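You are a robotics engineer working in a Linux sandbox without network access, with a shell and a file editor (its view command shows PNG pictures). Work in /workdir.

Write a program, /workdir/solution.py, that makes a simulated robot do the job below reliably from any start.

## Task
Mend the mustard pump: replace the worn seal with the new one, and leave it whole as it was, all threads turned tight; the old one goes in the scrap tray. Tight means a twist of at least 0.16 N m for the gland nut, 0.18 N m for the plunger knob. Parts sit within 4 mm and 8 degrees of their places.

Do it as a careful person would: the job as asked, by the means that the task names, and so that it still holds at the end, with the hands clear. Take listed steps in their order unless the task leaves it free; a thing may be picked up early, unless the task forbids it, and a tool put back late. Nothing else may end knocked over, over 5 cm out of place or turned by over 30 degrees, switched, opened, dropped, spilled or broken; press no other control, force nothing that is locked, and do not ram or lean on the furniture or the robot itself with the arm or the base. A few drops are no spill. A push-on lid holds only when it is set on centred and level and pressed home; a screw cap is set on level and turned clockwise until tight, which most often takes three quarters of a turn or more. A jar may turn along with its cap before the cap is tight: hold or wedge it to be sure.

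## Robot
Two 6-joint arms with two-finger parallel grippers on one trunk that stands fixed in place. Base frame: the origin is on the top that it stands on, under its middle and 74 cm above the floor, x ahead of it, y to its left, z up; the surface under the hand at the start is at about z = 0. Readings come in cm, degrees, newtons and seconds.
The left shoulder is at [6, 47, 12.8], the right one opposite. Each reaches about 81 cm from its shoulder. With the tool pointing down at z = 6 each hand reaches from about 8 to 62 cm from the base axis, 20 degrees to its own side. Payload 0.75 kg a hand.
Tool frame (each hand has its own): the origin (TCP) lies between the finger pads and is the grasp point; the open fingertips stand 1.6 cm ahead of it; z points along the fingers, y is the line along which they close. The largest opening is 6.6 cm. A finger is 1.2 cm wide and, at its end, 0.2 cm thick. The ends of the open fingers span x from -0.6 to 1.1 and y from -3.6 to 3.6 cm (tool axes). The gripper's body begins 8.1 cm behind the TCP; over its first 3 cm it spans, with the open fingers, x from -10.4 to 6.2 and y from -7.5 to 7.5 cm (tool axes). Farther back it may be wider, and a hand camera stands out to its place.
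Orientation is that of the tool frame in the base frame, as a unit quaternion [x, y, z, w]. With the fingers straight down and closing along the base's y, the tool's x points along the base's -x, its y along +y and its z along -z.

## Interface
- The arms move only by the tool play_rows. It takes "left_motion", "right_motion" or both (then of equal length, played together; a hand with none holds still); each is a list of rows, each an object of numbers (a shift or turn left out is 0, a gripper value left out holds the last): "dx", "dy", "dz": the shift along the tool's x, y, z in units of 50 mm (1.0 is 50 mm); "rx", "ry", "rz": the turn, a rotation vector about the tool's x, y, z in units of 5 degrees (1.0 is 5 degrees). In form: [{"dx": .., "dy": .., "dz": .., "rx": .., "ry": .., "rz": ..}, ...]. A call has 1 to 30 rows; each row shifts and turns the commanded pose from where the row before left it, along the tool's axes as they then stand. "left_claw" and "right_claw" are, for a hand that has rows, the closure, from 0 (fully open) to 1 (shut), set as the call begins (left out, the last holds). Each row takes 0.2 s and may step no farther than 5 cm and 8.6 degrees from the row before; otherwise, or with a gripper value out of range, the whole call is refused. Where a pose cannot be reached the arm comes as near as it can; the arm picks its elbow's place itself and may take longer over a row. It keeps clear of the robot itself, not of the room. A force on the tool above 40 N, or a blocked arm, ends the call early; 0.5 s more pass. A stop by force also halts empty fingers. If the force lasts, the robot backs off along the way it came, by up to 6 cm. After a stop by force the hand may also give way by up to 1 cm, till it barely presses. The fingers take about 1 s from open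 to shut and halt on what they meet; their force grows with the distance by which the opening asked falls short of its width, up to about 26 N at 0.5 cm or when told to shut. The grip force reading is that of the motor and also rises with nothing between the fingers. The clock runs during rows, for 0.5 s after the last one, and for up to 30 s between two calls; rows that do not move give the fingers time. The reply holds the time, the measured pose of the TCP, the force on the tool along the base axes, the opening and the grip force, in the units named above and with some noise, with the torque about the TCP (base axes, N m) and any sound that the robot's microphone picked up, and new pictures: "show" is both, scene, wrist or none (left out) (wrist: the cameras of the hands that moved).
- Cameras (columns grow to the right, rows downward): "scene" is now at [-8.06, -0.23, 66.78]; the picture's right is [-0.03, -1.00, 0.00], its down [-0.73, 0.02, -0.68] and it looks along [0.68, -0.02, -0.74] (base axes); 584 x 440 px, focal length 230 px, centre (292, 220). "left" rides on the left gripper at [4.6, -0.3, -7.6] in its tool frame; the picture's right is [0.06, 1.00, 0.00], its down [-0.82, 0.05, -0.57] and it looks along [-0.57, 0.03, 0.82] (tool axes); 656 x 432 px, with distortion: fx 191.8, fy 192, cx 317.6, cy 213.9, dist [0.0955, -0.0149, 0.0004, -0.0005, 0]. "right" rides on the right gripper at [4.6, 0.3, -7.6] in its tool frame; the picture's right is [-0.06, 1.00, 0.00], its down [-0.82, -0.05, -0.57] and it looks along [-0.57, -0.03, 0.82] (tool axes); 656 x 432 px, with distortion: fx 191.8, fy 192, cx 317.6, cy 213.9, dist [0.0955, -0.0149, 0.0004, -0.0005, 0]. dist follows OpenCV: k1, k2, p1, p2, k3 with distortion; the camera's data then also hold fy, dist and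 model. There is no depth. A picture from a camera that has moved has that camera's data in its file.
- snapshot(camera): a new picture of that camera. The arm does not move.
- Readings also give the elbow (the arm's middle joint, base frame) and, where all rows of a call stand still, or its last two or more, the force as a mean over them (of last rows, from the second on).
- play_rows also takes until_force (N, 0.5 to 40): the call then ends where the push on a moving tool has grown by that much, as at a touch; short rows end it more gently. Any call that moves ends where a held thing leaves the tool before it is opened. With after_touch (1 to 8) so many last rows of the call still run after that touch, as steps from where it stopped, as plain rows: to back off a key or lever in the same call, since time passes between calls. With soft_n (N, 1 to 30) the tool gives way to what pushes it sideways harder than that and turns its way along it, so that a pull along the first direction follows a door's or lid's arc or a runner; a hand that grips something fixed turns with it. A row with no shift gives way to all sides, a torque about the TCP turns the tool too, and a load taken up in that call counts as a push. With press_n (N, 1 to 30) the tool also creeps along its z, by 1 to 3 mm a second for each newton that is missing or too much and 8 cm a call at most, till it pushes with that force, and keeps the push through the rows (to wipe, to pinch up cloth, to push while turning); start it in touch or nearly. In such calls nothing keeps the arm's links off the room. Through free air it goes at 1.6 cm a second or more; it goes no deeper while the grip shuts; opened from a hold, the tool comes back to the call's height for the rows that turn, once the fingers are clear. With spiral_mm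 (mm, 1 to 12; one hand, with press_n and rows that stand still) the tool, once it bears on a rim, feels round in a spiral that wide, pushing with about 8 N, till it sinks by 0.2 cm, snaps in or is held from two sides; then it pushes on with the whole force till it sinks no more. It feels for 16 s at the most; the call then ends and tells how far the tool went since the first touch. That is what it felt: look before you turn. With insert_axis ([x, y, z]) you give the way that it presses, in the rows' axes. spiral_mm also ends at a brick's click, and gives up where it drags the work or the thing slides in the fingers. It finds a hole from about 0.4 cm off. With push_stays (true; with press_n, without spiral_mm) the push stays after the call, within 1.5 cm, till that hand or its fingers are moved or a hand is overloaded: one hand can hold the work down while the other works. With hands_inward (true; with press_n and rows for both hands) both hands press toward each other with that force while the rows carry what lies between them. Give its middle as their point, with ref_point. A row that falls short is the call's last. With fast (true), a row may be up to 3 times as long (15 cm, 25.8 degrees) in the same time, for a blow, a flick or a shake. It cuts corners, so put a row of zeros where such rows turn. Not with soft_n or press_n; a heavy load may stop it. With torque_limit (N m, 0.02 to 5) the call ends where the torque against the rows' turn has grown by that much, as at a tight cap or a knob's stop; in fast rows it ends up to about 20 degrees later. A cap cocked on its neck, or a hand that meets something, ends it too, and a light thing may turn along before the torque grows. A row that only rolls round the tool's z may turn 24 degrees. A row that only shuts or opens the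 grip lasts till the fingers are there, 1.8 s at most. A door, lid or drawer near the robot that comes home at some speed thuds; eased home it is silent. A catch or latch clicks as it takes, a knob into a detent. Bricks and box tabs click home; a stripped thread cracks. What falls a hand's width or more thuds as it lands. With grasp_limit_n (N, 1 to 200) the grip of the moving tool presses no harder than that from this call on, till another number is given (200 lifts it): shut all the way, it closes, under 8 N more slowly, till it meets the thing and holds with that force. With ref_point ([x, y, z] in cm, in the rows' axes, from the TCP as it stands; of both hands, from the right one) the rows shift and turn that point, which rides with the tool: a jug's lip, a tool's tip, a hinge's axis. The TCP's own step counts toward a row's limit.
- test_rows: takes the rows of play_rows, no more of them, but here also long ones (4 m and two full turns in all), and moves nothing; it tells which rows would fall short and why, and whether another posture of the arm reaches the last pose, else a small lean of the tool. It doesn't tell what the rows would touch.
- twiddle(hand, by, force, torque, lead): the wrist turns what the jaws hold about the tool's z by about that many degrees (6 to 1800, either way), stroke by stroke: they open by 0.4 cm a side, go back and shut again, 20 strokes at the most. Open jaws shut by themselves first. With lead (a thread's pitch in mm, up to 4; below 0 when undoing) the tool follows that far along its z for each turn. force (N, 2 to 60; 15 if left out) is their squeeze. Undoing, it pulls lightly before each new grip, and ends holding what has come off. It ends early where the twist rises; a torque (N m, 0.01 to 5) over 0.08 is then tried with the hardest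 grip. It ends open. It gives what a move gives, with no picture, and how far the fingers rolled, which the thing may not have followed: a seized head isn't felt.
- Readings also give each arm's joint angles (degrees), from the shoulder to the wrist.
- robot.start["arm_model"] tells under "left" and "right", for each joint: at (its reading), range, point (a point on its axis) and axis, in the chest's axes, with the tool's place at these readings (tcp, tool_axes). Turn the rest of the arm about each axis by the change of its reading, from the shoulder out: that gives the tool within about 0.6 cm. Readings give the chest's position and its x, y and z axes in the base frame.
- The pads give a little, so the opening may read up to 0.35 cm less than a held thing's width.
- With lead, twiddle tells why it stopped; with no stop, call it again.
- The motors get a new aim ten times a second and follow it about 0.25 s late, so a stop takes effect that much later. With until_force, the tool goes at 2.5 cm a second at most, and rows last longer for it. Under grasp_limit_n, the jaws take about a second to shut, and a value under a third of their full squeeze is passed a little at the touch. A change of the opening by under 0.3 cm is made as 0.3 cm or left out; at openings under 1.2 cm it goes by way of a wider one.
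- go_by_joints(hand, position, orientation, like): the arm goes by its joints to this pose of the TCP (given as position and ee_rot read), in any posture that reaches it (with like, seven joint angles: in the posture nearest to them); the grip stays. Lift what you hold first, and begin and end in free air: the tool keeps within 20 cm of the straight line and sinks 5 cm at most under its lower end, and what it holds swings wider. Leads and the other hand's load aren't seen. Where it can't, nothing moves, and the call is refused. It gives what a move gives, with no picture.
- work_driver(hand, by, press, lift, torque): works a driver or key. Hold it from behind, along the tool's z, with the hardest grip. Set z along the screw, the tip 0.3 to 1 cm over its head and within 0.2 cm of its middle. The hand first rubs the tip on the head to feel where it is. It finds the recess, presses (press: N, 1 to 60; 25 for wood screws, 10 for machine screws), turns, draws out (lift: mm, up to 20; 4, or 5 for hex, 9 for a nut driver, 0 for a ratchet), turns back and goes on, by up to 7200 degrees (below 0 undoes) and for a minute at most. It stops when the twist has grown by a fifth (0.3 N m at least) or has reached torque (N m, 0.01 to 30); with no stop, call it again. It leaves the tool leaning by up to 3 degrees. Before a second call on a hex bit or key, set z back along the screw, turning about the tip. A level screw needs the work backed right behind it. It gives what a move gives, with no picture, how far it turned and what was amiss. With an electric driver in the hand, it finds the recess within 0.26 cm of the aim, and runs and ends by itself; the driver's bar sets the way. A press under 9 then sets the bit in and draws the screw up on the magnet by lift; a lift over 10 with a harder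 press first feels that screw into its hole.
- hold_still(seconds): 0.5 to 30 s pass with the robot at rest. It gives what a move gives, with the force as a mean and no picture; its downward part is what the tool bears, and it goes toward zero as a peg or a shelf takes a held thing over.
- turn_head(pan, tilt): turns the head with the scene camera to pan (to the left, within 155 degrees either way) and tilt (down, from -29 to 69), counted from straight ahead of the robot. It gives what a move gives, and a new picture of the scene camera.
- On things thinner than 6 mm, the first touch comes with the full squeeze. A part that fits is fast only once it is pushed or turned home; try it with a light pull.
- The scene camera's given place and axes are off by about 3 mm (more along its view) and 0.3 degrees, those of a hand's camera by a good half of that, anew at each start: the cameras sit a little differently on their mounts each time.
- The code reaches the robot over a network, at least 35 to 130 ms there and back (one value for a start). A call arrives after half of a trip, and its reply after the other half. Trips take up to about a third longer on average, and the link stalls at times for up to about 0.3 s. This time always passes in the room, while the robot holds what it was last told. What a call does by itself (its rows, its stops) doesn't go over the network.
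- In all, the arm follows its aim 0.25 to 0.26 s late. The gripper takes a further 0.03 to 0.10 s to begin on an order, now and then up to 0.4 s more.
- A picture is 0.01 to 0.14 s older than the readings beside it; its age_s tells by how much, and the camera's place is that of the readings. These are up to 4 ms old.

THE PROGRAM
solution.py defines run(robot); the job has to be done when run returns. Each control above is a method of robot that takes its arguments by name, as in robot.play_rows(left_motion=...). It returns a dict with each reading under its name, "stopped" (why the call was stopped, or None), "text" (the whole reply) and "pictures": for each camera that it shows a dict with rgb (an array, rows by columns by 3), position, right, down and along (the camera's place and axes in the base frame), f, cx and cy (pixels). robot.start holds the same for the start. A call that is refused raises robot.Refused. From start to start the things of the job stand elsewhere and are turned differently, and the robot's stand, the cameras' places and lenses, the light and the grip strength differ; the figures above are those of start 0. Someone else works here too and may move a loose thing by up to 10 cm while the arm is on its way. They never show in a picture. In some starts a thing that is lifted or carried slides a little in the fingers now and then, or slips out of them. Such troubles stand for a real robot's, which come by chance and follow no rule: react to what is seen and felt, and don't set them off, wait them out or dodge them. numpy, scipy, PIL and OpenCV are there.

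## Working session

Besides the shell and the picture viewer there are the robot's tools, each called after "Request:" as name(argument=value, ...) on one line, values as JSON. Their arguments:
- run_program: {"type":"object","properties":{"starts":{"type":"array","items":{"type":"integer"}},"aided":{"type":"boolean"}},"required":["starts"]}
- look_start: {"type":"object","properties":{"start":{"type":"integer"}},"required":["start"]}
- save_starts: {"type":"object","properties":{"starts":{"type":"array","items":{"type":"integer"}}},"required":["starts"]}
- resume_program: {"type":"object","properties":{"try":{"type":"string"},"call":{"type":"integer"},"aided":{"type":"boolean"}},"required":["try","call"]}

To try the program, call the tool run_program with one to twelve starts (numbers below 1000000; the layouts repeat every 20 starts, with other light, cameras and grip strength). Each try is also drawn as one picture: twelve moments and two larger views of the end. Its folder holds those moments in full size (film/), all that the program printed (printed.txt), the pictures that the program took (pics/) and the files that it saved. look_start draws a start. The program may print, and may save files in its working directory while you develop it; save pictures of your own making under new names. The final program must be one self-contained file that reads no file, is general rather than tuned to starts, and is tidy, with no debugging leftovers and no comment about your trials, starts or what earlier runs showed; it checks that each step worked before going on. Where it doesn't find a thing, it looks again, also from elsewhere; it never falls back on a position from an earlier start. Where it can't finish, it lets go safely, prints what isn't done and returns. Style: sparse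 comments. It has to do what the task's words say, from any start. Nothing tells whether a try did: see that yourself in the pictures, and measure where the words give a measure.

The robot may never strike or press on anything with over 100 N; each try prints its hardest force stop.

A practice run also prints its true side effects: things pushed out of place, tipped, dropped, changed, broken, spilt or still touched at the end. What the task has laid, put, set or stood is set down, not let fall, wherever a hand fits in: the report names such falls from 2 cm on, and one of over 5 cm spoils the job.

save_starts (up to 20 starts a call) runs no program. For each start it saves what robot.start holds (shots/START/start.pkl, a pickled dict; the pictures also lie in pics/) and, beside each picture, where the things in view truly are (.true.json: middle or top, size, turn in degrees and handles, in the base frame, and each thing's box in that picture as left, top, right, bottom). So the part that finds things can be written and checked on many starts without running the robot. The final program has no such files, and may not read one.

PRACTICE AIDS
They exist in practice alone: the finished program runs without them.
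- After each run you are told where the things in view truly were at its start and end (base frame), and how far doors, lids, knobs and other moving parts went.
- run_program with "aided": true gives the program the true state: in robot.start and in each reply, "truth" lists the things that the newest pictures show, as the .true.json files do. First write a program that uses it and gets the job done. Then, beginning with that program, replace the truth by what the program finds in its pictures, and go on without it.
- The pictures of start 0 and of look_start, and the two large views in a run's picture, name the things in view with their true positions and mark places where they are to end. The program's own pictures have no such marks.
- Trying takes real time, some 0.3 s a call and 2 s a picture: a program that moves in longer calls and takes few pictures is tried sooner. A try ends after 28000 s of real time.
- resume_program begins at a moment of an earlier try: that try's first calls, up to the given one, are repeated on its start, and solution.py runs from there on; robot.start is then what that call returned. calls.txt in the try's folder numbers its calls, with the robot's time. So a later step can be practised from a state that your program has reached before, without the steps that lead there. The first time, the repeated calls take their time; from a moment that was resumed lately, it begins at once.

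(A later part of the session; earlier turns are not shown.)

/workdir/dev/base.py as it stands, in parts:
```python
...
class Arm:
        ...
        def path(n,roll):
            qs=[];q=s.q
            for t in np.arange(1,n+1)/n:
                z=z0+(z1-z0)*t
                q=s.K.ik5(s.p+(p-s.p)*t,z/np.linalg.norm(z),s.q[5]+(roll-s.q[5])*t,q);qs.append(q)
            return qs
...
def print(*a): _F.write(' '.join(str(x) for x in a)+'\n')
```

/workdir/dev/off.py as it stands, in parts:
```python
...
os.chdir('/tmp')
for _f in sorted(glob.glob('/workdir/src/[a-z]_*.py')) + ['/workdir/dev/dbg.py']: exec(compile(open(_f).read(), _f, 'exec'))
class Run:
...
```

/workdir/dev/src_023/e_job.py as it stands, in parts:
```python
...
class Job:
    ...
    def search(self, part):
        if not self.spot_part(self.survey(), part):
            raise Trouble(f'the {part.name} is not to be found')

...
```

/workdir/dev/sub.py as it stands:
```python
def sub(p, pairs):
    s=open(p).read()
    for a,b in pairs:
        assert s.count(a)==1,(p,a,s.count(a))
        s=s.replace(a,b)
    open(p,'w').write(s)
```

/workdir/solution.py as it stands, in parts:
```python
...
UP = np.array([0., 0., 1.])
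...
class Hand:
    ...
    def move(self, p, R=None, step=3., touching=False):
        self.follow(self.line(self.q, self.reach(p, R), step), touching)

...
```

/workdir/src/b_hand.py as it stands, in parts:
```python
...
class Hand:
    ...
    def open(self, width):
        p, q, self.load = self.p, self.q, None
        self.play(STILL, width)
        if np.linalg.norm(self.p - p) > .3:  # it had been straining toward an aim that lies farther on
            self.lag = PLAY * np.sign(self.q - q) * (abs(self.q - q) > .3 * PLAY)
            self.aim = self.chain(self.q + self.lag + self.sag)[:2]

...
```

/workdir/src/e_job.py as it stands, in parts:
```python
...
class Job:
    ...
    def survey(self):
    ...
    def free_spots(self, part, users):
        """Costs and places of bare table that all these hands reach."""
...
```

```bash
cd /workdir; cat src/e_job.py
```

```text
ABOVE_ROD = ROD_TOP + 2.8
STROKE = 320
HARDEST = 200
TRIES = 8
GRAZE = .3  # by so much the rough outlines of the hand and of things may overlap
LEANS = (0, 20, -25, 38, -52)  # leaning farther, the gripper's body would meet the table
SIDE_VIEWS = ((-6, 22, 26), (-6, 20, 15), (-12, 14, 20), (3, 19, 22), (-7, 17, 23))  # from the pump's foot


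class Blocked(Trouble):
    pass


def frame(jaws, lean):
    """Tool axes for fingers that close along jaws and lean about that line."""
    return rot(jaws * lean) @ np.stack([np.cross(UP, jaws), jaws, -UP], 1)


def looks_down(R):
    """Whether the camera of a hand with these axes sees what it takes from above."""
    return R[2, 0] > -.6


def twice_at(place, places):
    return sum(np.linalg.norm(place - p) < 2 for p in places) > 1


def tip_depth(R):
    return -(FINGER_EDGE[1:3] @ R.T)[:, 2].min()


class Job:
    def __init__(self, robot):
        self.robot = robot
        self.hands = [Hand(robot, 'left'), Hand(robot, 'right')]
        self.knob = Screwed('plunger knob', KNOB, 'yellow', 19.3, 20.05, .125, .18, .42, KNOB_TOP)
        self.spring = Part('spring', cylinder(1.06, 3.9, 'coil', .12), 'coil', 15.3, fill=.5)
        self.nut = Screwed('gland nut', cylinder(2.14, 3.8, 'black'), 'black', 11.5, 12.7, .2, .16, 1.6, NUT_TOP)
        self.bush = Part('bush', cylinder(1.25, 1.2, 'white'), 'white', 13.7)
        self.worn = Part('worn seal', cylinder(1.35, 1., 'ochre'), 'ochre', 12.7, 10)
        self.seal = Part('new seal', cylinder(1.35, 1., 'blue'), 'blue', 12.7, 10)
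        self.seal.level = None
        self.parts = [self.worn, self.seal, self.bush, self.nut, self.spring, self.knob]
        self.table, self.worker, self.active = Table(self.parts), None, None

    # Getting about

    def other(self, hand):
        return self.hands[hand is self.hands[0]]

    def crowding(self, hand, q, points, ignore=None, floor=False):
        """A cost for how near these points of the hand, and its forearm, come to things, and the least gap."""
        p, R, joints, _ = hand.chain(q + hand.fix[:6])
        P, margin = p + points @ R.T, .6 * (points[:, 2] < -6)
        gaps = self.table.clearance(P, [part for part in self.parts if part not in (ignore, hand.load)]) - margin
        arm = np.linspace(joints[4], joints[2], 8)[:4] - self.table.pump
        gaps = np.r_[np.minimum(gaps, P[:, 2] - margin) if floor else gaps, beside(np.hypot(*arm.T[:2]) - 6, arm[:, 2] - ROD_TOP - 5)]
        least = min(gaps.min(), (P[:, 2] - margin).min())
        return .4 * np.sqrt((np.maximum(0, 3 - gaps) ** 4).sum()) + 40 * max(0, -least), least

    def route(self, hand, ways):
        """The joint path of that way which keeps clearest of everything; None if all are blocked."""
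        points = hand.outline(hand.width)
        best, limit = (np.inf, None), min(0, self.crowding(hand, hand.q, points)[1]) - GRAZE
        for way in ways:
            path = [hand.q]
            for q in way:
                if q is not None:
                    path += hand.line(path[-1], q, 2.5)
            costs, gaps = np.array([self.crowding(hand, q, points, floor=True) for q in path[1:]]).T
            if gaps.min() > limit and len(path) + 4 * costs.sum() < best[0]:
                best = len(path) + 4 * costs.sum(), path[1:]
            if len(way) == 1 and not costs.any():
                break
        return best[1]

    def travel(self, hand, end):
        if end is None:
            raise Blocked(f'the {hand.side} hand does not reach there')
        if self.active is not hand:
            self.go_home()
            self.active = hand
        p1, R1 = hand.pose(end)

        def over(p, along, roll, z):
            for back in (0, 4, 8, 12):
                q = hand.posture(p * FLAT + z * UP + back * unit(hand.base - p * FLAT), along if z < 15 else -UP, roll)
                if q is not None:
                    return q

        ways = [[]]
        for z in (9, 16, 24):
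            first = [over(hand.p, hand.R[:, 2], hand.q[5], z)] if z > hand.p[2] + 1 else []
            last = [over(p1, R1[:, 2], end[5], z)] if z > p1[2] + 1 else []
            ways += [first + last] + [first, last] * bool(first and last)
        ways += [[over(p1, R1[:, 2], end[5], hand.p[2])], [over(hand.p, hand.R[:, 2], hand.q[5], p1[2])]]
        path = (self.route(hand, [way + [end] for way in ways])
                or self.route(hand, [[hand.backed(hand.q, 6)] + way + [hand.backed(end, 6), end] for way in ways]))
        if path is None:
            raise Blocked(f'the {hand.side} hand has no free way')
        hand.follow(path)

    def home(self, hand):
        return hand.upright(hand.base + [20, 0, 33])

    def go_home(self):
        hand = self.active
        if hand:
            self.travel(hand, self.home(hand))
            self.active = None

    def over_pump(self, roll, z):
        self.travel(self.worker, self.worker.upright(self.table.pump + z * UP, roll))

    def facing(self, hand, offset):
        """Posture at about this offset from the pump, on the hand's own side, with its camera toward the pump."""
        options = []
        for turn in range(-45, 46, 15):
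            out = rot(turn * UP) @ np.multiply(offset, [1, hand.sign, 1])
            options.append((abs(turn) / 10, self.table.pump + out, frame(unit(np.cross(out, UP)), 0)))
        return self.choose(hand, self.knob, options, 1)[1]

    def side_views(self, hand, offsets=SIDE_VIEWS):
        for offset in offsets:
            with suppress(Blocked):
                self.travel(hand, self.facing(hand, offset))
                yield hand.look()

    def choose(self, hand, part, options, run_up=7):
        """Cost and posture of the best of these options (cost, TCP, axes), given reach and room."""
        best = np.inf, None
        for cost, p, R in sorted(options, key=lambda option: option[0]):
            if cost >= best[0]:
                break
            q = hand.placed(p, R)
            back = None if q is None else hand.backed(q, run_up)
            if back is not None and max(abs(q[5]), abs(back[5])) < 166 and abs(q - back).max() < 40:
                points = hand.outline(part.span(part.held[1] if hand.load else R.T @ part.axis) + 1.6)
                crowding, gap = self.crowding(hand, q, points, part)
                cost += crowding + max(0, 35 - min(q[4], back[4])) / 4
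                cost += abs(q[5] - hand.q[5]) / 200 + min(np.linalg.norm(rotvec(R.T @ hand.R)), 15) / 20
                if cost < best[0] and min(gap, *(self.crowding(hand, k, points, part)[1] for k in (back, (q + back) / 2))) > -GRAZE:
                    best = cost, q
        return best

    # Looking

    def survey(self):
        self.go_home()
        for tilt in (58, 48, 68):
            view = View(self.robot.turn_head(pan=0, tilt=tilt)['pictures']['scene'])
            if self.table.find_pump(view) and self.table.tray.find(view):
                self.table.board.find(view)
                self.table.map(view)
                return view
        raise Trouble('the pump and the tray are not to be seen')

    def circle_pump(self):
        views = []
        for roll in (-120, 0, 120):
            self.over_pump(roll, 25)
            views.append(self.worker.look())
        return views

    def look_down_rod(self, z):
        hand, roll = self.worker, STROKE / 2 * self.worker.sign
        q = hand.upright(self.table.pump + 15 * UP, roll)
        self.travel(hand, None if q is None else hand.upright(self.table.pump + z * UP - 4.5 * hand.pose(q)[1][:, 0], roll))
        return hand.look()

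    def see_whole_pump(self, views, nut, slide=0.):
        """Fits of the assembled pump in those of these views that show it well."""
        for view in views:
            for search in (20, 36):
                fit = Fit(view, [JAR, LID, nut, KNOB_TOP], self.table.pump, UP,
                          [0, LID_Z, self.nut.seat, self.knob.seat], 1.5, 5, np.array([0, 0, slide, slide]), search)
                if (fit.share > .6).sum() > 1:
                    yield fit
                    break

    def calibrate(self, hand):
        table, fits = self.table, []
        hand.fix = np.zeros(12)
        for fit in islice(self.see_whole_pump(self.side_views(hand), self.nut.shape), 2 if hand is self.worker else 3):
            fits.append(fit)
            hand.calibrate(fits, table.pump)
        if hand is self.worker:
            fits += self.see_whole_pump(self.circle_pump(), NUT_TOP)
        if len(fits) < (4 if hand is self.worker else 2):
            raise Trouble(f'the {hand.side} hand does not see the pump')
        foot = hand.calibrate(fits, table.pump)
        if hand is self.worker:
            table.pump = foot
            for fit in fits:
                fit.view.R, fit.view.t = hand.camera(fit.view.q, hand.fix)
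            table.find_spout([fit.view for fit in fits])

    def take_stock(self):
        for hand in self.hands:
            found = hand.find_mount(self.robot.start)
            hand.follow(hand.line(hand.q, self.home(hand), 4))
            if not found:
                hand.find_mount(hand.play(STILL, show='wrist'))
        self.seal.centre = next(iter(self.spot_part(self.survey(), self.seal, self.table.pump)), None)
        self.worker = min(self.hands, key=lambda hand: np.linalg.norm(hand.base - self.table.pump))
        self.calibrate(self.other(self.worker))
        self.calibrate(self.worker)

    def see_pump(self, view, part=None):
        """Finds the pump's axis anew, and the height of a threaded part on it."""
        hand, table = self.worker, self.table
        shown = [p for p in (self.nut, self.knob) if p.level is not None]
        blockers = [(p.shape, table.pump + p.level * UP, UP) for p in (self.spring,) if p.level is not None]
        if hand.load:
            centre, axis = hand.load_pose()
            blockers.append((hand.load.shape, centre - axis * hand.load.height / 2, axis))
        for search in (10, 25):
            fit = Fit(view, [LID] + [p.from_above for p in shown], table.pump, UP, [LID_Z] + [p.level for p in shown],
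                      np.array([.5, .5, .08]), .25, [0] + [.3 * (p is part) for p in shown], search, blockers)
            if fit.share[0] > .55 and fit.share[-1] > .35:
                break
        if fit.share[0] < .4:
            raise Trouble('the pump is not where it was')
        table.pump = fit.at(fit.levels[-1] + 2) * FLAT
        if part in shown and not part.cocked:
            if fit.share[-1] < .35:
                part.lose()
                raise Trouble(f'the {part.name} is not seen on the pump')
            part.level = fit.levels[-1] + fit.foot[2]
        return fit

    def see_load(self, hand, view):
        """Finds how the part sits in the fingers, in which it may have slid or turned."""
        part, (centre, axis), best = hand.load, hand.load_pose(), .4
        slides = [0, .6, -.6] + list(np.arange(1.3, part.height - 1, .7))
        for turn, slide in [(0, slide) for slide in slides] + [(turn, 0) for turn in (10, -10, 20, -20, 30, -30, 45, -45)]:
            c, a, share = part.fit(view, centre + slide * hand.R[:, 2], rot(turn * hand.R[:, 1]) @ axis, shift=.4, tilt=1, search=16)
            c, a = hand.R.T @ (c - hand.p), hand.R.T @ a
            score = share - abs(turn) / 400 - .07 * (turn != 0 or slide > 1)
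            if score > best and abs(c[1]) < .25:
                best, part.held = score, (c, squared(a))
            if best > .9:
                break
        return best

    def spot_part(self, view, part, near, within=46.):
        """Places where a picture shows something like the part: on the table, the nearest first, and on the lid."""
        table = self.table
        known = [p.points(p.centre, p.axis, .7) for p in self.parts if p is not part and p.level is None and p.centre is not None]
        anywhere = part is self.seal
        mask = view.mask(part.colour) & ~view.shadow(known, 1) & (view.changed & ~table.pump_edges(view) | anywhere)
        places = [p for p in patches(view, mask & ~view.shadow(table.pump_bodies(), 1), part.shape, part.height / 2)
                  if sample(table.tall, p) > -1 and (anywhere or sample(table.unsure, p) < 2)]
        places.sort(key=lambda p: np.linalg.norm(p - near))
        places += [p for p in patches(view, mask, part.shape, LID_Z + part.height / 2) if table.floor(p) == LID_Z][:2]
        return [p for p in places if np.linalg.norm((p - near) * FLAT) < within]

    def examine(self, view, part):
        """Finds the pose of a loose part in a close picture."""
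        return any(part.locate(view, p, self.table) for p in [part.centre] + self.spot_part(view, part, part.centre, 14)[:2])

    def on_rod(self, part):
        """Whether this part is the uppermost on the pump."""
        view = self.look_down_rod(25)
        self.see_pump(view)
        centre, _, share = part.fit(view, self.table.pump + (part.free + part.height / 2) * UP, UP,
                                    shift=np.array([.15, .15, .3]), tilt=.3)
        top = view.values(view.mask(part.colour), rims(part.radius - .3, part.height / 2, part.height / 2, centre))
        return share > .6 and top.sum() > .4 * len(top)

    def viewpoints(self, part):
        yield self.survey()
        if self.on_rod(part):
            part.level, part.cocked = part.free, part.pitch > 0
            raise Trouble(f'the {part.name} is back on the pump')
        views = self.circle_pump()
        self.table.find_spout(views)
        yield from views
        for hand in (self.worker, self.other(self.worker)):
            yield from self.side_views(hand, ((-6, 22, 26), (11, 13, 22), (-13, 8, 22), (0, 40, 24)))
        self.go_home()
        for pan in (40, -40):
            yield View(self.robot.turn_head(pan=pan, tilt=55)['pictures']['scene'])

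    # Picking up and setting down

    def grasp(self, hand, part):
        """The best posture for taking a loose part, and its cost; one that is not upright is taken so that it can be stood up."""
        floor, options = part.centre[2] - part.rise(part.axis), []
        lying = bool(abs(part.axis[2]) < .5)
        for turn in range(0, 360, 18):
            skew = abs((turn + 45) % 90 - 45) * lying
            for lean in LEANS * (skew < 20):
                R = frame(rot(turn * UP) @ part.axis if lying else heading(turn), lean)
                slant = part.slant(R.T @ part.axis)
                p = part.centre - R @ [.3, 0, part.hold - part.height / 2]
                p[2] = max(p[2], floor + .2 + tip_depth(R))
                beyond = abs(slant - np.clip(slant, min(LEANS), max(LEANS)))
                cost = 8 * (abs(slant) > 7) + .4 * beyond + abs(lean) / 30 + skew + 15 * by_ends(R.T @ part.axis)
                options.append((cost, p, R))
        return self.choose(hand, part, options)

    def lookout(self, hand, part):
        """The best posture for looking down on a loose part, and its cost."""
        options, pump = [], self.table.pump
        for turn in range(0, 360, 30):
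< truncated lines 307-354 >
...       part.centre = None

    def find(self, user, part):
        """Like hover, but looks about if the part is not in its last place."""
        for _ in self.guesses(part):
            with suppress(Blocked):
                q = self.hover(user, part)
                if q is not None and not twice_at(part.centre, part.missed):
                    return q
        part.missed = []
        raise Trouble(f'the {part.name} is not to be found within reach')

    def close_on(self, hand, part, centre, axis, force):
        opening = hand.width
        hand.shut(force)
        width, axis, loose_on_rod = hand.width, squared(hand.R.T @ axis), part.level is not None and (part.cocked or not part.pitch)
        least = -.8 if part.pitch and by_ends(axis) else -.35
        if not least < width - part.span(axis) < (.12 if loose_on_rod and part is self.bush else .35):
            if loose_on_rod and width > part.width:
                part.level += .2  # the fingers have caught what lies under it
            elif loose_on_rod:
                part.lose()
            hand.open(opening)
            raise Trouble(f'the fingers closed to {width} cm, which is not the {part.name}')
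        hand.load, hand.grip = part, width
        part.held = hand.R.T @ (centre - hand.p) * [1, 0, 1], axis

    def pick(self, user, part):
        q = self.find(user, part)
        hand = self.active
        p, R = hand.pose(q)
        hand.move(p - R[:, 2] * (2 * part.rise(part.axis) + .6), R)
        hand.settle(p - .5 * R[:, 2], .15)
        hand.move(p, step=.3, touching=True)
        part.missed.append(part.centre)
        self.close_on(hand, part, part.centre, part.axis, part.force)
        part.missed = []
        hand.move(hand.p + 4 * unit(UP - R[:, 2]), step=1.5)
        return hand

    def free_spots(self, part, users):
        """Costs and places of bare table that all these hands reach."""
        table, P = self.table, GROUND[::3, ::3].reshape(-1, 3)
        from_pump = np.linalg.norm(P - table.pump, axis=1)
        cost = 4 * np.maximum(0, 5 - sample(table.bare, P)) ** 2 + .3 * np.maximum(0, 13 - sample(table.tall, P)) ** 2
        cost += np.maximum(0, 16 - from_pump) ** 2 * .4 + .15 * from_pump
        for user in users:
            out = np.linalg.norm(P - user.base, axis=1)
            cost += np.maximum(0, abs(out - 38) - 12) ** 2 * .15 + 100 * (out > 57)
        for p in self.parts:
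            if p is not part and p.level is None and p.centre is not None:
                cost += 2 * np.maximum(0, 9 - np.linalg.norm(P - p.centre * FLAT, axis=1)) ** 2
        return [(cost[i], P[i]) for i in np.argsort(cost)[:40:2]]

    def touch_down(self, part, spot, R):
        """Place of the TCP at which the held part, or else a fingertip, meets the spot."""
        centre, axis = R @ part.held[0], R @ part.held[1]
        return spot - centre * FLAT + max(part.rise(axis) - centre[2], tip_depth(R)) * UP

    def stance(self, hand, spots):
        """The best posture for setting the held part on one of these spots: upright, or else a quarter turn nearer to that."""
        part, options = hand.load, []
        slant = part.slant(part.held[1])
        for quarters in range(-2, 3):
            ideal = slant - 90 * quarters
            for lean in {0, np.clip(ideal, min(LEANS), max(LEANS)), np.clip(ideal, -25, 20)}:
                off = (lean - ideal) / (6 if quarters or part.height > 3 else 14)
                for turn in range(0, 360, 30) if abs(off) < 3 else ():
                    R = frame(heading(turn), lean)
                    options += [(cost + 15 * abs(quarters) + off ** 2 + abs(lean) / 15, self.touch_down(part, spot, R), R)
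                                for cost, spot in spots]
        return self.choose(hand, part, options)[1]

    def set_down(self, hand, spots):
        part = hand.load
        for _ in range(3):
            q, slant = self.stance(hand, spots), part.slant(part.held[1])
            if q is None:
                raise Trouble(f'no place for the {part.name}')
            p, R = hand.pose(q)
            spot = min((s for _, s in spots), key=lambda s: np.linalg.norm(self.touch_down(part, s, R) - p))
            self.travel(hand, hand.placed(p + 4 * UP, R, q))
            view = hand.look()
            self.see_load(hand, view)
            view.free &= ~view.shadow([part.points(*hand.load_pose(), .2)])
            if self.table.tray.inside(spot) > 0 and not self.table.shows_tray(view, spot):
                raise Trouble('the tray is not where it was')
            if abs(part.slant(part.held[1]) - slant) < 7:
                break
        p = self.touch_down(part, spot, R)
        hand.settle(p + .7 * UP, .4, .4)
        hand.move(p - .3 * UP, step=.4, touching=True)
        hand.relax()
        part.centre, axis = hand.load_pose()
        part.axis = unit(axis * FLAT) if abs(axis[2]) < .4 else UP * np.sign(axis[2])
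        hand.open(part.span(part.held[1]) + 1.6)
        hand.move(hand.p - R[:, 2] * (2 * part.rise(part.axis) + 3), step=1.5)
        if looks_down(R) and not self.examine(hand.look(), part):
            raise Trouble(f'the {part.name} is not where it was set down')

    def put_aside(self, hand, *users):
        self.set_down(hand, self.free_spots(hand.load, (hand,) + users))

    def fetch(self, user, part, upright=True):
        """Ends with the part in this hand."""
        for _ in range(7):
            hand = self.pick(user, part)
            askew = abs(part.slant(part.held[1])) > 8 or self.table.on_edge(part.centre)
            if hand is user and not (upright and askew):
                return
            self.put_aside(hand, user)
        raise Trouble(f'could not take up the {part.name}')

    # At the pump

    def on_axis(self, hand):
        return np.linalg.norm((hand.p - self.table.pump) * FLAT) < 1.5

    def take_hold(self, part, roll, force):
        hand, clear = self.worker, part.level + part.height + 2.2
        if not self.on_axis(hand):
            self.over_pump(roll, max(ABOVE_ROD, clear + .5))
        if not 1 < hand.width - part.width < 2:
            hand.open(part.width + 1.5)
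        if abs(hand.q[5] - roll) > 5:
            hand.spin(roll)
        self.see_pump(hand.look(), part)
        if hand.p[2] > clear + 2:
            hand.move(self.table.pump + clear * UP)
            self.see_pump(hand.look(), part)
        grip = self.table.pump + (part.level + part.hold) * UP
        if part.height > 1.5:
            hand.settle(grip, .12)
        else:
            hand.settle(grip + (part.height - .75) * UP, .2, .12)
            hand.relax()
        self.close_on(hand, part, self.table.pump + (part.level + part.height / 2) * UP, UP, force)

    def stroke(self, part, way, force, **options):
        """Takes hold of the part and turns it along its thread, clockwise for way = 1."""
        hand, rows = self.worker, 30 if way > 0 else 14
        turn = way * STROKE / rows
        self.take_hold(part, way * STROKE / 2 * hand.sign, force)
        hand.relax(.3)
        return hand.play([[0, 0, part.pitch * turn / 360, 0, 0, turn]] * rows, **options)

    def unscrew(self, part):
        hand, lead = self.worker, part.pitch * STROKE / 360
        due = -1 if part.cocked else (part.free - part.level) / lead + .5
        for n in range(not part.cocked, 14):
            if n:
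                self.stroke(part, -1, HARDEST, **({'torque_limit': .3} if part.cocked else {}))
            else:
                self.take_hold(part, 0., HARDEST)
            if n > due and part.level > part.free - 1.2 * part.pitch:
                p = hand.p
                hand.move(p + 1.3 * UP, step=.4, touching=True)
                if hand.p[2] > p[2] + .7:
                    return
                hand.move(p, touching=True)
            part.level = min(part.level + lead, part.free)
            hand.open(part.width + 1.4)
        raise Trouble(f'the {part.name} does not come loose')

    def take_off(self, part):
        hand = self.worker
        if part.pitch:
            self.unscrew(part)
        else:
            self.take_hold(part, 0., part.force)
        part.lose()
        hand.move(self.table.pump + (ROD_TOP + part.hold + 2.4) * UP, step=.8)
        self.see_load(hand, hand.look())
        foot = hand.load_pose()[0][2] - part.height / 2
        if foot < ROD_TOP + .3:
            hand.move(hand.p - (foot - part.free) * UP, step=.8, touching=True)
            part.level = part.free
            raise Trouble(f'the {part.name} has slid in the fingers')

    def put_on(self, part):
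        """Lowers the held part over the rod as far as it goes without turning."""
        hand, table = self.worker, self.table
        view = self.look_down_rod(ROD_TOP + part.hold + 1.5)
        self.see_load(hand, view)
        self.see_pump(view)
        centre, axis = part.held
        if abs(part.slant(axis)) > 9:
            raise Trouble(f'the {part.name} has turned in the fingers')
        foot = centre + axis * np.sign(axis[2]) * part.height / 2

        def at(level):
            return table.pump + level * UP - hand.R @ foot

        def gap():
            return hand.p[2] - at(part.free)[2]

        hand.move(at(ROD_TOP + 1.2))
        hand.shut(HARDEST)
        hand.settle(at(ROD_TOP + .5), .07)
        while gap() > .4:
            before = gap()
            goal = max(before - 1.4, -.3)
            hand.move(at(part.free + goal), step=.5, touching=True)
            if gap() > max(goal + .6, .4):
                hand.feel()
                if gap() > max(before - .3, .55):
                    raise Trouble(f'the {part.name} does not go over the rod')
                if gap() < .55:
                    break
        part.level = part.free
        hand.relax()

    def tighten(self, part):
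        """Turns on in small steps with the hardest grip; True if the twist, less friction, was enough."""
        hand, twists, most, snug = self.worker, [0], 0, None
        self.take_hold(part, 100 * hand.sign, HARDEST)
        hand.relax(.5)
        for _ in range(30):
            hand.play([[0, 0, 0, 0, 0, 3]] + [STILL[0]] * 2)
            twists.append(hand.twist)
            most = max(most, np.mean(twists[-2:]))
            if snug is None and hand.twist > .15:
                snug = hand.q[5]
            if most > part.tight + .16 or snug is not None and abs(hand.q[5] - snug) > 26:
                break
        hand.open(part.width + 1.4)
        return most > part.tight + .11

    def screw_on(self, part):
        hand = self.worker
        for _ in range(11):
            snug = self.stroke(part, 1, 17, torque_limit=.12)['stopped'] or hand.twist > .14
            part.level = max(part.level - part.pitch * STROKE / 360, part.seat)
            hand.open(part.width + 1.4)
            if snug and self.tighten(part):
                self.see_pump(hand.look(), part)
                if part.level < part.seat + .3:
                    return
                break
        if part.level > part.seat + .3:
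            self.take_off(part)
        raise Trouble(f'the {part.name} does not go tight on its seat')

    # The steps of the job; each can be begun again after recover

    def remove(self, part):
        if part.level is not None:
            self.take_off(part)
        else:
            self.pick(self.worker, part)
        self.put_aside(self.active)

    def scrap(self, part):
        tray = self.table.tray
        hand = min(self.hands, key=lambda h: np.linalg.norm(h.base - tray.middle))
        if part.level is not None:
            self.take_off(part)
        if self.other(hand).load:
            self.put_aside(self.other(hand), hand)
        if not hand.load:
            self.find(hand, part)
            if self.table.shows_tray(self.active.look(), part.centre):
                return
            self.fetch(hand, part, upright=False)
        self.set_down(hand, [(0, tray.middle + .4 * UP)])
        if not self.table.shows_tray(hand.look(), part.centre):
            raise Trouble(f'the {part.name} is not in the tray')

    def install(self, part):
        hand = self.worker
        if part.cocked:
            self.remove(part)
        if part.level is None:
            self.fetch(hand, part)
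            self.put_on(part)
        elif not part.pitch:
            self.take_hold(part, 0., part.force)
        hand.open(part.width + 1.4)
        if part.pitch:
            self.screw_on(part)
        hand.move(self.table.pump + (ABOVE_ROD + 1) * UP, step=1.5)
        if not part.pitch and not self.on_rod(part):
            part.lose()
            raise Trouble(f'the {part.name} is not on the pump')

    def inspect(self):
        fit = next(self.see_whole_pump(self.side_views(self.worker), self.nut.shape, .5), None)
        if fit is None:
            raise Trouble('the pump is not to be seen')
        for part, level in zip((self.nut, self.knob), fit.levels[2:]):
            if level > part.seat + .35:
                raise Trouble(f'the {part.name} is not on its seat')
        self.scrap(self.worn)
        self.go_home()

    def recover(self):
        """Backs off, takes a new look at the table and sets down what is still held."""
        hand = self.active
        if hand:
            hand.take(self.robot.hold_still(seconds=1))
            part = hand.load
            if part and (part.level is not None or hand.slipped()):
                part.centre = None
                hand.open(part.width + 1.4)
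            rise = ABOVE_ROD + 1 - hand.p[2] if self.on_axis(hand) else min(4, 20 - hand.p[2])
            if rise > 0:
                hand.move(hand.p + rise * UP, hand.R, step=1)
        self.survey()
        if hand and hand.load:
            self.put_aside(hand)

    def attempt(self, step, *parts):
        """Does a step, beginning again after trouble; False if it cannot be done."""
        for tries in range(TRIES):
            try:
                if tries:
                    self.recover()
                step(*parts)
                return True
            except Exception as trouble:
                print(f'Trouble: {trouble}')
        return False

    def steps(self):
        return ([('finding the pump and the tray', self.take_stock)]
                + [(f'taking off the {p.name}', self.remove, p) for p in (self.knob, self.spring, self.nut, self.bush)]
                + [('putting the worn seal in the tray', self.scrap, self.worn)]
                + [(f'fitting the {p.name}', self.install, p) for p in (self.seal, self.bush, self.nut, self.spring, self.knob)]
                + [('the final check', self.inspect)])


def run(robot):
    job = Job(robot)
    steps = job.steps()
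    while steps and job.attempt(*steps[0][1:]):
        del steps[0]
    if steps:
        job.attempt(job.recover)
        job.attempt(job.go_home)
        print('Not done: ' + ', '.join(step[0] for step in steps))
    else:
        print('The pump is mended and the worn seal is in the tray.')
```

```bash
cd /workdir; sed -n 300,358p src/e_job.py; ls; ls runs 2>/dev/null | tail -5
```

```text
                options.append((cost, p, R))
        return self.choose(hand, part, options)

    def lookout(self, hand, part):
        """The best posture for looking down on a loose part, and its cost."""
        options, pump = [], self.table.pump
        for turn in range(0, 360, 30):
            R = frame(heading(turn), 0)
            for height in (5.5, 10, 15, 21):
                p = part.centre + (part.height / 2 + height) * UP - 2 * R[:, 0]
                unseen = hidden(part.points(part.centre, UP) - pump, p + R @ hand.mount - pump, self.table.solids()).mean()
                options.append((height + 30 * unseen, p, R))
        return self.choose(hand, part, options, 1)

    def best_hand(self, user, part, plan):
        plans = [(cost + 8 * (hand is not user), hand, q) for hand in self.hands for cost, q in [plan(hand, part)]]
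        return min(plans, key=lambda plan: plan[0])[1:]

    def hover(self, user, part):
        """Brings the best placed hand over the part and looks at it; the posture for taking it, or None."""
        seen = False
        for _ in range(6):
            hand, q = self.best_hand(user, part, self.grasp)
            if q is not None and (seen or looks_down(hand.pose(q)[1])):
                p, R = hand.pose(q)
                over, width = p - R[:, 2] * (2 * part.rise(part.axis) + 3), part.span(R.T @ part.axis) + 1.6
                if abs(hand.width - width) > .3:
                    hand.open(width)
                if seen and np.linalg.norm(hand.p - over) < 2.5 and np.linalg.norm(rotvec(R.T @ hand.R)) < 15:
                    return q
                self.travel(hand, hand.placed(over, R, q))
                if not looks_down(R):
                    return q
            elif seen:
                return None
            else:
                hand, q = self.best_hand(user if q is None else hand, part, self.lookout)
                self.travel(hand, q)
            if not self.examine(hand.look(), part) and not seen:
                return None
            seen = True

    def guesses(self, part):
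        """Puts the part, in mind, at one likely place after another."""
        last, tried = part.centre, []
        if last is not None:
            yield
        part.centre = None
        for view in self.viewpoints(part):
            for place in self.spot_part(view, part, self.table.pump if last is None else last)[:5]:
                if not twice_at(place, tried):
                    tried.append(place)
                    part.centre, part.axis = place, UP
                    yield
                    part.centre = None

    def find(self, user, part):
        """Like hover, but looks about if the part is not in its last place."""
        for _ in self.guesses(part):
__pycache__
dev
pics
runs
shots
solution.py
src
start0
042_start171
042_start172
042_start174
042_start175
042_start179
```

```bash
cd /workdir; cat dev/trace.py dev/y1.py dev/y10.py; ls runs/042_start179; sed -n 1,60p runs/042_start179/printed.txt | cut -c1-200
```

```text
def _short(a):
    if isinstance(a, Part): return a.name
    if isinstance(a, Hand): return a.side
    if isinstance(a, View): return 'view%s' % getattr(a, 'n', '')
    if isinstance(a, Fit): return 'Fit(%s tilt %s lv %s share %s)' % (a.foot, np.degrees(a.axis[:2]), a.levels, a.share)
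    if isinstance(a, list) and len(a) > 5: return '[%d]' % len(a)
    if isinstance(a, (tuple, list)): return '(' + ', '.join(_short(x) for x in a) + ')'
    if isinstance(a, dict): return 'reply'
    if isinstance(a, Shape): return 'shape'
    if isinstance(a, float): return '%.2f' % a
    return str(a)
_take = Hand.take
def _take2(s, reply): s.reply = reply; return _take(s, reply)
Hand.take = _take2
_depth = [0]
JOB = []
def _tr(name):
    t = truth(name.split()[0] if name != 'plunger knob' else 'knob') if name != 'spring' else truth('spring')
    return '' if not t else ' T%s/%s/%s' % (t['centre'], t['tilt'], t['yaw'])
def trace(cls, name, enter=False, hand=True):
    f = getattr(cls, name)
    def g(s, *a, **k):
        if enter: dbg(' ' * _depth[0] + '> %s %s' % (name, _short(a)))
        _depth[0] += 1
        try: r = f(s, *a, **k)
        except Trouble as e:
            _depth[0] -= 1; dbg(' ' * _depth[0] + '!! %s: %s' % (name, e)); raise
        _depth[0] -= 1
        if not enter:
            H = s if isinstance(s, Hand) else (s.active or s.hands[0]) if isinstance(s, Job) else None
            parts = [x for x in a if isinstance(x, Part)] or ([H.load] if H and H.load else [])
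            ex = ''
            for p in parts:
                ex += ' [%s]' % ('held %s %s' % (p.held[0], '%.0f' % p.slant(p.held[1])) if H and H.load is p else 'lv %.2f' % p.level if p.level is not None else 'at %s %s' % (p.centre, p.axis)) + _tr(p.name)
            if H and hand: ex += ' p %s r %.0f w %s Fz %s Tz %s' % (H.p, H.q[5], H.width, H.reply[H.side + '_force'][2], H.reply[H.side + '_torque'][2])
            dbg(' ' * _depth[0] + '%d t%.0f %s%s -> %s%s' % (len(LOG) - 1, LOG[-1]['time_s'], name, _short([x for x in a if not isinstance(x, (Part, Hand))]), _short(r) if r is not None else '', ex))
        return r
    setattr(cls, name, g)
for _n in ('survey', 'calibrate', 'pick', 'find', 'set_down', 'fetch', 'take_off', 'remove', 'scrap', 'put_on', 'install', 'screw_on', 'recover', 'inspect'): trace(Job, _n, True)
for _n in ('see_pump', 'see_load', 'examine', 'stance', 'hover', 'tighten', 'on_rod', 'spot_part'): trace(Job, _n, hand=False)
for _n in ('stroke', 'close_on'): trace(Job, _n)
trace(Hand, 'open')
_cal = Hand.calibrate
def _cal2(s, fits, foot):
    try: r = _cal(s, fits, foot); return r
    finally: dbg('  cal', s.side, s.fix, [f.share for f in fits])
Hand.calibrate = _cal2
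_move = Hand.move
def _move2(s, p, *a, **k):
    _move(s, p, *a, **k)
    if k.get('touching'): dbg(' ' * _depth[0] + '%d touch to %s err %s Fz %s' % (len(LOG) - 1, p, s.p - p, s.reply[s.side + '_force'][2]))
Hand.move = _move2
_follow = Hand.follow
def _follow2(s, path, touching=False):
    _follow(s, path, touching)
    e = s.p - s.pose(path[-1])[0]
    if np.linalg.norm(e) > 1.2 and not touching: dbg(' ' * _depth[0] + '%d ASTRAY %s at %s sag %s elbow %.0f' % (len(LOG) - 1, e, s.p, s.sag, s.q[2]))
Hand.follow = _follow2
def state(job):
    out = dict(table=job.table, worker=job.worker and job.worker.side, active=job.active and job.active.side, n=len(LOG) - 1,
               parts=[{k: v for k, v in p.__dict__.items() if k in ('level', 'centre', 'axis', 'held', 'cocked')} for p in job.parts],
               hands=[{k: (v.name if k == 'load' and v else v) for k, v in h.__dict__.items() if k not in ('robot', 'reply')} for h in job.hands])
    out['table'] = {k: (v.__dict__ if isinstance(v, Plate) else v) for k, v in job.table.__dict__.items() if k not in ('first', 'parts')}
    return out
def checkpoint(job, name): _pk.dump(state(job), open('cp_%s.pkl' % name.replace(' ', '_'), 'wb')); dbg('== checkpoint', name, 'call', len(LOG) - 1)
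def restore(robot, path):
    d = _pk.load(open(path, 'rb'))
    class Rb: start = _pk.load(open('/workdir/shots/0/start.pkl', 'rb'))
    job = Job(Rb); job.robot = robot; T = d['table']
    if 'tray_axes' in T: T['tray'] = dict(middle=T['tray'], axes=T.pop('tray_axes'))
    for k, v in T.items():
        if isinstance(v, dict): getattr(job.table, k).__dict__.update(v)
        else: setattr(job.table, k, v)
    for p, s in zip(job.parts, d['parts']): p.__dict__.update({k: s[k] for k in ('level', 'centre', 'axis', 'held')})
    for h, s in zip(job.hands, d['hands']):
        h.__dict__.update(s); h.along = s.get('along', -UP); h.robot = robot; h.take(robot.start)
        h.load = next((p for p in job.parts if p.name == s['load']), None)
    job.worker, job.active = (next((h for h in job.hands if h.side == d[k]), None) for k in ('worker', 'active'))
    import os
    first = os.path.dirname(path) + '/first.pkl'
    if os.path.exists(first): job.table.first = View(_pk.load(open(first, 'rb')))
    return job
_survey = Job.survey
def _survey2(s):
    v = _survey(s)
    if s.table.first is v: _pk.dump(LOG[-1]['pictures']['scene'], open('first.pkl', 'wb'))
    v.n = len(LOG) - 1
    return v
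Job.survey = _survey2
trace(Hand, 'feel')
RESUME = None
_run = run
def run(robot):
    import traceback
    robot = Spy(robot); job = restore(robot, RESUME[0]) if RESUME else Job(robot)
    steps = job.steps()
    try:
        for i, st in enumerate(steps):
            if RESUME and i < RESUME[1]: continue
            checkpoint(job, '%d' % i); dbg('==== ', st[0])
            if not job.attempt(*st[1:]):
                job.attempt(job.recover); job.attempt(job.go_home); print('NOT DONE', st[0]); break
            if i == 0: dbg('pump', job.table.pump, job.table.spout, 'seal', job.seal.centre, 'worker', job.worker.side)
        else: print('DONE')
        print('calls', len(LOG), 'time', LOG[-1]['time_s'])
    except Exception: print(traceback.format_exc())
    finally: dump()
_rng = []
_play = Hand.play
_drops = []
def _let_slip(s):
    part = s.load
    _drops.append(part); s.load = None
    _play(s, STILL, min(part.width + 1.2, 6.6)); _play(s, [STILL[0]] * 3); _play(s, STILL, 0); s.load = part
    dbg('DROP', part.name, 'at', s.p, 'w', s.width); print('DROP', part.name, s.p - [0, 0, 0])
    return _play(s, STILL)
def _play2(s, rows, width=None, **o):
    if not _rng: _rng.append(np.random.default_rng(int(abs(LOG[0]['right_position'][1]) * 100 + abs(LOG[0]['left_force'][0]) * 1000)))
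    rng = _rng[0]
    moved = sum(np.linalg.norm(r[:3]) for r in rows)
    if s.load and s.load.level is None and len(_drops) < 3 and s.load not in _drops[-1:]:
        if o.get('grasp_limit_n') == HARDEST and s.load.pitch and rng.random() < .4:
            return _let_slip(s)
        if moved > 3 and not o and len(rows) > 2 and s.p[2] > 5 and rng.random() < .07:
            k = int(rng.integers(1, len(rows)))
            _play(s, rows[:k], width); _let_slip(s)
            return _play(s, rows[k:])
    return _play(s, rows, width, **o)
Hand.play = _play2
calls.txt
cp_0.pkl
cp_1.pkl
cp_10.pkl
cp_11.pkl
cp_2.pkl
cp_3.pkl
cp_4.pkl
cp_5.pkl
cp_6.pkl
cp_7.pkl
cp_8.pkl
cp_9.pkl
dbg.txt
film
film.png
first.pkl
log.pkl
pics
printed.txt
solution.py
DROP gland nut [24.37  2.84 24.5 ]
Trouble: the gland nut slipped from the fingers
Trouble: the gland nut is back on the pump
DONE
calls 556 time 1058.7
```

```bash
cd /workdir; grep -n -A40 "back on the pump" runs/042_start179/dbg.txt | cut -c1-220 | head -70; echo; for f in runs/04[12]_start*/dbg.txt; do python3 - "$f" <<'PY'
import sys,re
L=open(sys.argv[1]).read().split('\n')
out=[]
for i,l in enumerate(L):
    if 'touch to' in l and i>0 and ('stroke' in L[i-1] or 'close_on' in L[i-1]) and ('nut' in L[i-1] or True):
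        m=re.search(r'err \[\s*(\S+)\s+(\S+)\s+(\S+?)\s*\] Fz (\S+)',l)
        if m: out.append('%s/%s'%(round(1.3+float(m.group(3)),2),m.group(4)))
print(sys.argv[1][5:17],' '.join(out))
PY
done
```

```text
245:   !! find: the gland nut is back on the pump
246:  !! pick: the gland nut is back on the pump
247: !! fetch: the gland nut is back on the pump
248:!! install: the gland nut is back on the pump
249-> recover ()
250- > survey ()
251-> install (gland nut)
252- > remove (gland nut)
253-  > take_off (gland nut)
254-   325 ASTRAY [-1.2  -0.65  0.34] at [23.07  1.63 23.94] sag [ 0.21  0.2  -1.56 -0.32  0.62  0.5 ] elbow 47
255-   326 t631 see_pump(view326) -> Fit([24.39  2.34  0.04] tilt [0.02 0.21] lv [10.4  12.67] share [0.95 0.91]) [lv 12.70] T[24.5, 2.0, 14.6]/0/-40.0
256-   328 t633 see_pump(view328) -> Fit([24.38  2.35  0.03] tilt [0.09 0.08] lv [10.4  12.66] share [0.92 0.91]) [lv 12.70] T[24.5, 2.0, 14.6]/0/-40.0
257-   331 t638 close_on([24.41  2.37 14.6 ], [0. 0. 1.], 200) ->  [held [-0.04  0.    0.63] -0] T[24.5, 2.0, 14.6]/0/-40.0 p [24.34  2.39 15.23] r 0 w 4.3 Fz 5.6 Tz -0.02
258-   332 touch to [24.34  2.39 16.53] err [-0.03  0.1  -0.76] Fz -6.3
259-   333 touch to [24.34  2.39 15.23] err [-0.    0.06  0.01] Fz 2.7
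260-   334 t642 open(5.61) ->  p [24.23  2.49 15.26] r 0 w 5.6 Fz 2.6 Tz -0.04
261-    336 t644 see_pump(view336) -> Fit([24.4   2.33 -0.04] tilt [-0.02 -0.07] lv [10.4  12.78] share [0.86 0.68]) [lv 12.70] T[24.5, 2.0, 14.6]/0/-40.0
262-    338 t648 close_on([24.39  2.31 14.6 ], [0. 0. 1.], 200) ->  [held [ 0.09 -0.    0.65] 0] T[24.5, 2.0, 14.6]/0/-40.0 p [24.32  2.36 15.25] r -160 w 4.23 Fz 6.3 Tz -0.03
263-   ! 340 play_rows stopped in row 2 (left hand): the torque grew by the amount asked; the commanded pose is now the measured one stopped in row 2 (left hand): the torque grew by the amount asked; the commanded pose i
264-   340 t650 stroke(-1, 200) -> reply [held [ 0.09 -0.    0.65] 0] T[24.2, 2.1, 14.6]/0/-42.0 p [24.25  2.31 15.26] r -155 w 4.27 Fz 2.3 Tz -0.03
265-   341 touch to [24.25  2.31 16.56] err [-0.02  0.27 -1.13] Fz -20.2
266-   342 touch to [24.25  2.31 15.26] err [0.13 0.06 0.09] Fz 5.1
267-   343 t653 open(5.61) ->  p [24.24  2.37 15.23] r -156 w 5.63 Fz 2.8 Tz 0.01
268-    344 t654 see_pump(view344) -> Fit([24.19  2.56 -0.06] tilt [ 0.15 -0.18] lv [10.4  12.77] share [0.85 0.66]) [lv 12.70] T[24.3, 2.2, 14.6]/0/-40.0
269-    346 t657 close_on([24.23  2.51 14.6 ], [0. 0. 1.], 200) ->  [held [ 0.05 -0.    0.37] -0] T[24.3, 2.2, 14.6]/0/-40.0 p [24.17  2.53 14.97] r -156 w 4.27 Fz 5.1 Tz -0.03
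270-   348 t662 stroke(-1, 200) -> reply [held [ 0.05 -0.    0.37] -0] T[24.4, 2.2, 14.6]/0/-81.0 p [24.23  2.56 15.02] r 164 w 4.27 Fz -1.7 Tz 0.01
271-   349 touch to [24.23  2.56 16.32] err [0.02 0.01 0.04] Fz -6.3
272-   351 t667 see_load(view351) -> 1.00 [held [0.06 0.   0.18] -0] T[24.3, 2.2, 25.3]/0/-81.0
273-  > set_down (left, [20])
274-   351 t667 stance([20]) -> [ 45.46  28.25  90.17   1.99  61.77 136.77] [held [0.06 0.   0.18] -0] T[24.3, 2.2, 25.3]/0/-81.0
275-   353 t673 see_load(view353) -> 1.00 [held [0.06 0.01 0.18] 0] T[38.3, 13.6, 6.1]/0/-86.0
276-   356 touch to [37.51 14.06  1.79] err [ 0.03 -0.06  0.38] Fz 9.8
277-   358 t679 open(5.81) ->  p [37.46 14.07  2.19] r 136 w 5.77 Fz -3.0 Tz 0.02
278-    360 t682 spot_part(view360, [37.5  13.97  1.99], 14) -> () [at [37.5  13.97  1.99] [0. 0. 1.]] T[37.7, 13.9, 1.9]/0/-87.0
279-   360 t682 examine(view360) -> True [at [37.49 14.08  1.95] [0. 0. 1.]] T[37.7, 13.9, 1.9]/0/-87.0
280- > fetch (left, gland nut)
281-  > pick (left, gland nut)
282-   > find (left, gland nut)
283-      362 t684 spot_part(view362, [37.49 14.08  1.95], 14) -> () [at [37.49 14.08  1.95] [0. 0. 1.]] T[37.7, 13.9, 1.9]/0/-87.0
284-     362 t684 examine(view362) -> True [at [37.48 14.07  1.95] [0. 0. 1.]] T[37.7, 13.9, 1.9]/0/-87.0
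285-    362 t684 hover() -> [ 45.22  27.33  90.51   1.99  62.34 136.52] [at [37.48 14.07  1.95] [0. 0. 1.]] T[37.7, 13.9, 1.9]/0/-87.0
286-   365 touch to [37.48 14.38  2.65] err [ 0.08  0.08 -0.07] Fz 3.7
287-   366 t691 close_on([37.48 14.07  1.95], [0. 0. 1.], 20) ->  [held [0.33 0.   0.58] -0] T[37.7, 13.9, 1.9]/0/-87.0 p [37.48 14.4   2.53] r 137 w 4.3 Fz 5.6 Tz -0.04
288- > put_on (gland nut)

041_start140 1.26/-10.0 1.07/-6.3 0.8/-6.2
041_start142 1.31/-8.5 0.97/-7.1
041_start143 1.18/-5.8 1.47/-6.3
041_start144 1.31/-11.0 1.11/-6.1
041_start145 1.13/-7.2 1.34/-6.1
041_start146 1.36/-6.6 1.66/-3.1
041_start147 1.46/-9.1 1.23/-5.0
041_start149 0.96/-7.4 1.41/-7.0
041_start150 1.29/-9.7 1.48/-6.2
041_start153 1.14/-7.3 1.24/-5.1
041_start156 1.37/-8.2 1.13/-5.1
041_start158 1.67/-7.2 0.7/-8.1
042_start160 1.29/-9.1 1.07/-5.8
042_start161 1.23/-10.6 1.06/-7.2 0.88/-6.7
042_start162 1.21/-9.1 1.24/-6.5 1.25/-5.7 1.24/-9.8
042_start164 1.43/-10.9 1.12/-6.6 1.0/-5.0
042_start167 1.38/-9.2 1.32/-5.0
042_start168 1.36/-10.3 1.11/-5.9 0.55/-6.8 0.09/-15.1 1.18/-7.3
042_start170 1.3/-9.7 1.3/-6.4
042_start171 1.33/-10.6 1.07/-6.0
042_start172 1.47/-4.1 1.57/-5.6
042_start174 1.24/-8.1 1.3/-5.5
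042_start175 1.18/-6.6 1.29/-5.5 1.47/-4.8
042_start179 1.35/-9.4 1.23/-5.3 0.54/-6.3 0.17/-20.2 1.34/-6.3
```

```bash
cd /workdir; cp -r src /tmp/src_042; cat > /tmp/p43.py <<'EOF'
import sys; sys.path.insert(0,'/workdir/dev')
from sub import sub
sub('/workdir/src/e_job.py',[
("            if p is not part and p.level is None and p.centre is not None:\n                cost += 2",
 "            if p.level is None and p.centre is not None:\n                cost += 2"),
("    def free_spots(self, part, users):", "    def free_spots(self, users):"),
("self.free_spots(hand.load, (hand,) + users)", "self.free_spots((hand,) + users)"),
("""                hand.move(p + 1.3 * UP, step=.4, touching=True)
                if hand.p[2] > p[2] + .7:
""","""                hand.move(p + 1.3 * UP, step=.4, touching=True)
                if .35 < hand.p[2] - p[2] < .8:
                    hand.move(p + 2 * UP, step=.4, touching=True)
                if hand.p[2] > p[2] + .8:
"""),
("""        yield from views
        for hand in""","""        yield from views
        yield self.survey()
        for hand in"""),
])
EOF
python3 /tmp/p43.py; diff -r /tmp/src_042 src; dev/mk.sh dev/trace.py dev/y1.py dev/y10.py; python3 -c "import ast;ast.parse(open('/workdir/solution.py').read())"
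```

```text
diff -r /tmp/src_042/e_job.py src/e_job.py
278a279
>         yield self.survey()
394c395
<     def free_spots(self, part, users):
---
>     def free_spots(self, users):
404c405
<             if p is not part and p.level is None and p.centre is not None:
---
>             if p.level is None and p.centre is not None:
455c456
<         self.set_down(hand, self.free_spots(hand.load, (hand,) + users))
---
>         self.set_down(hand, self.free_spots((hand,) + users))
511c512,514
<                 if hand.p[2] > p[2] + .7:
---
>                 if .35 < hand.p[2] - p[2] < .8:
>                     hand.move(p + 2 * UP, step=.4, touching=True)
>                 if hand.p[2] > p[2] + .8:
```

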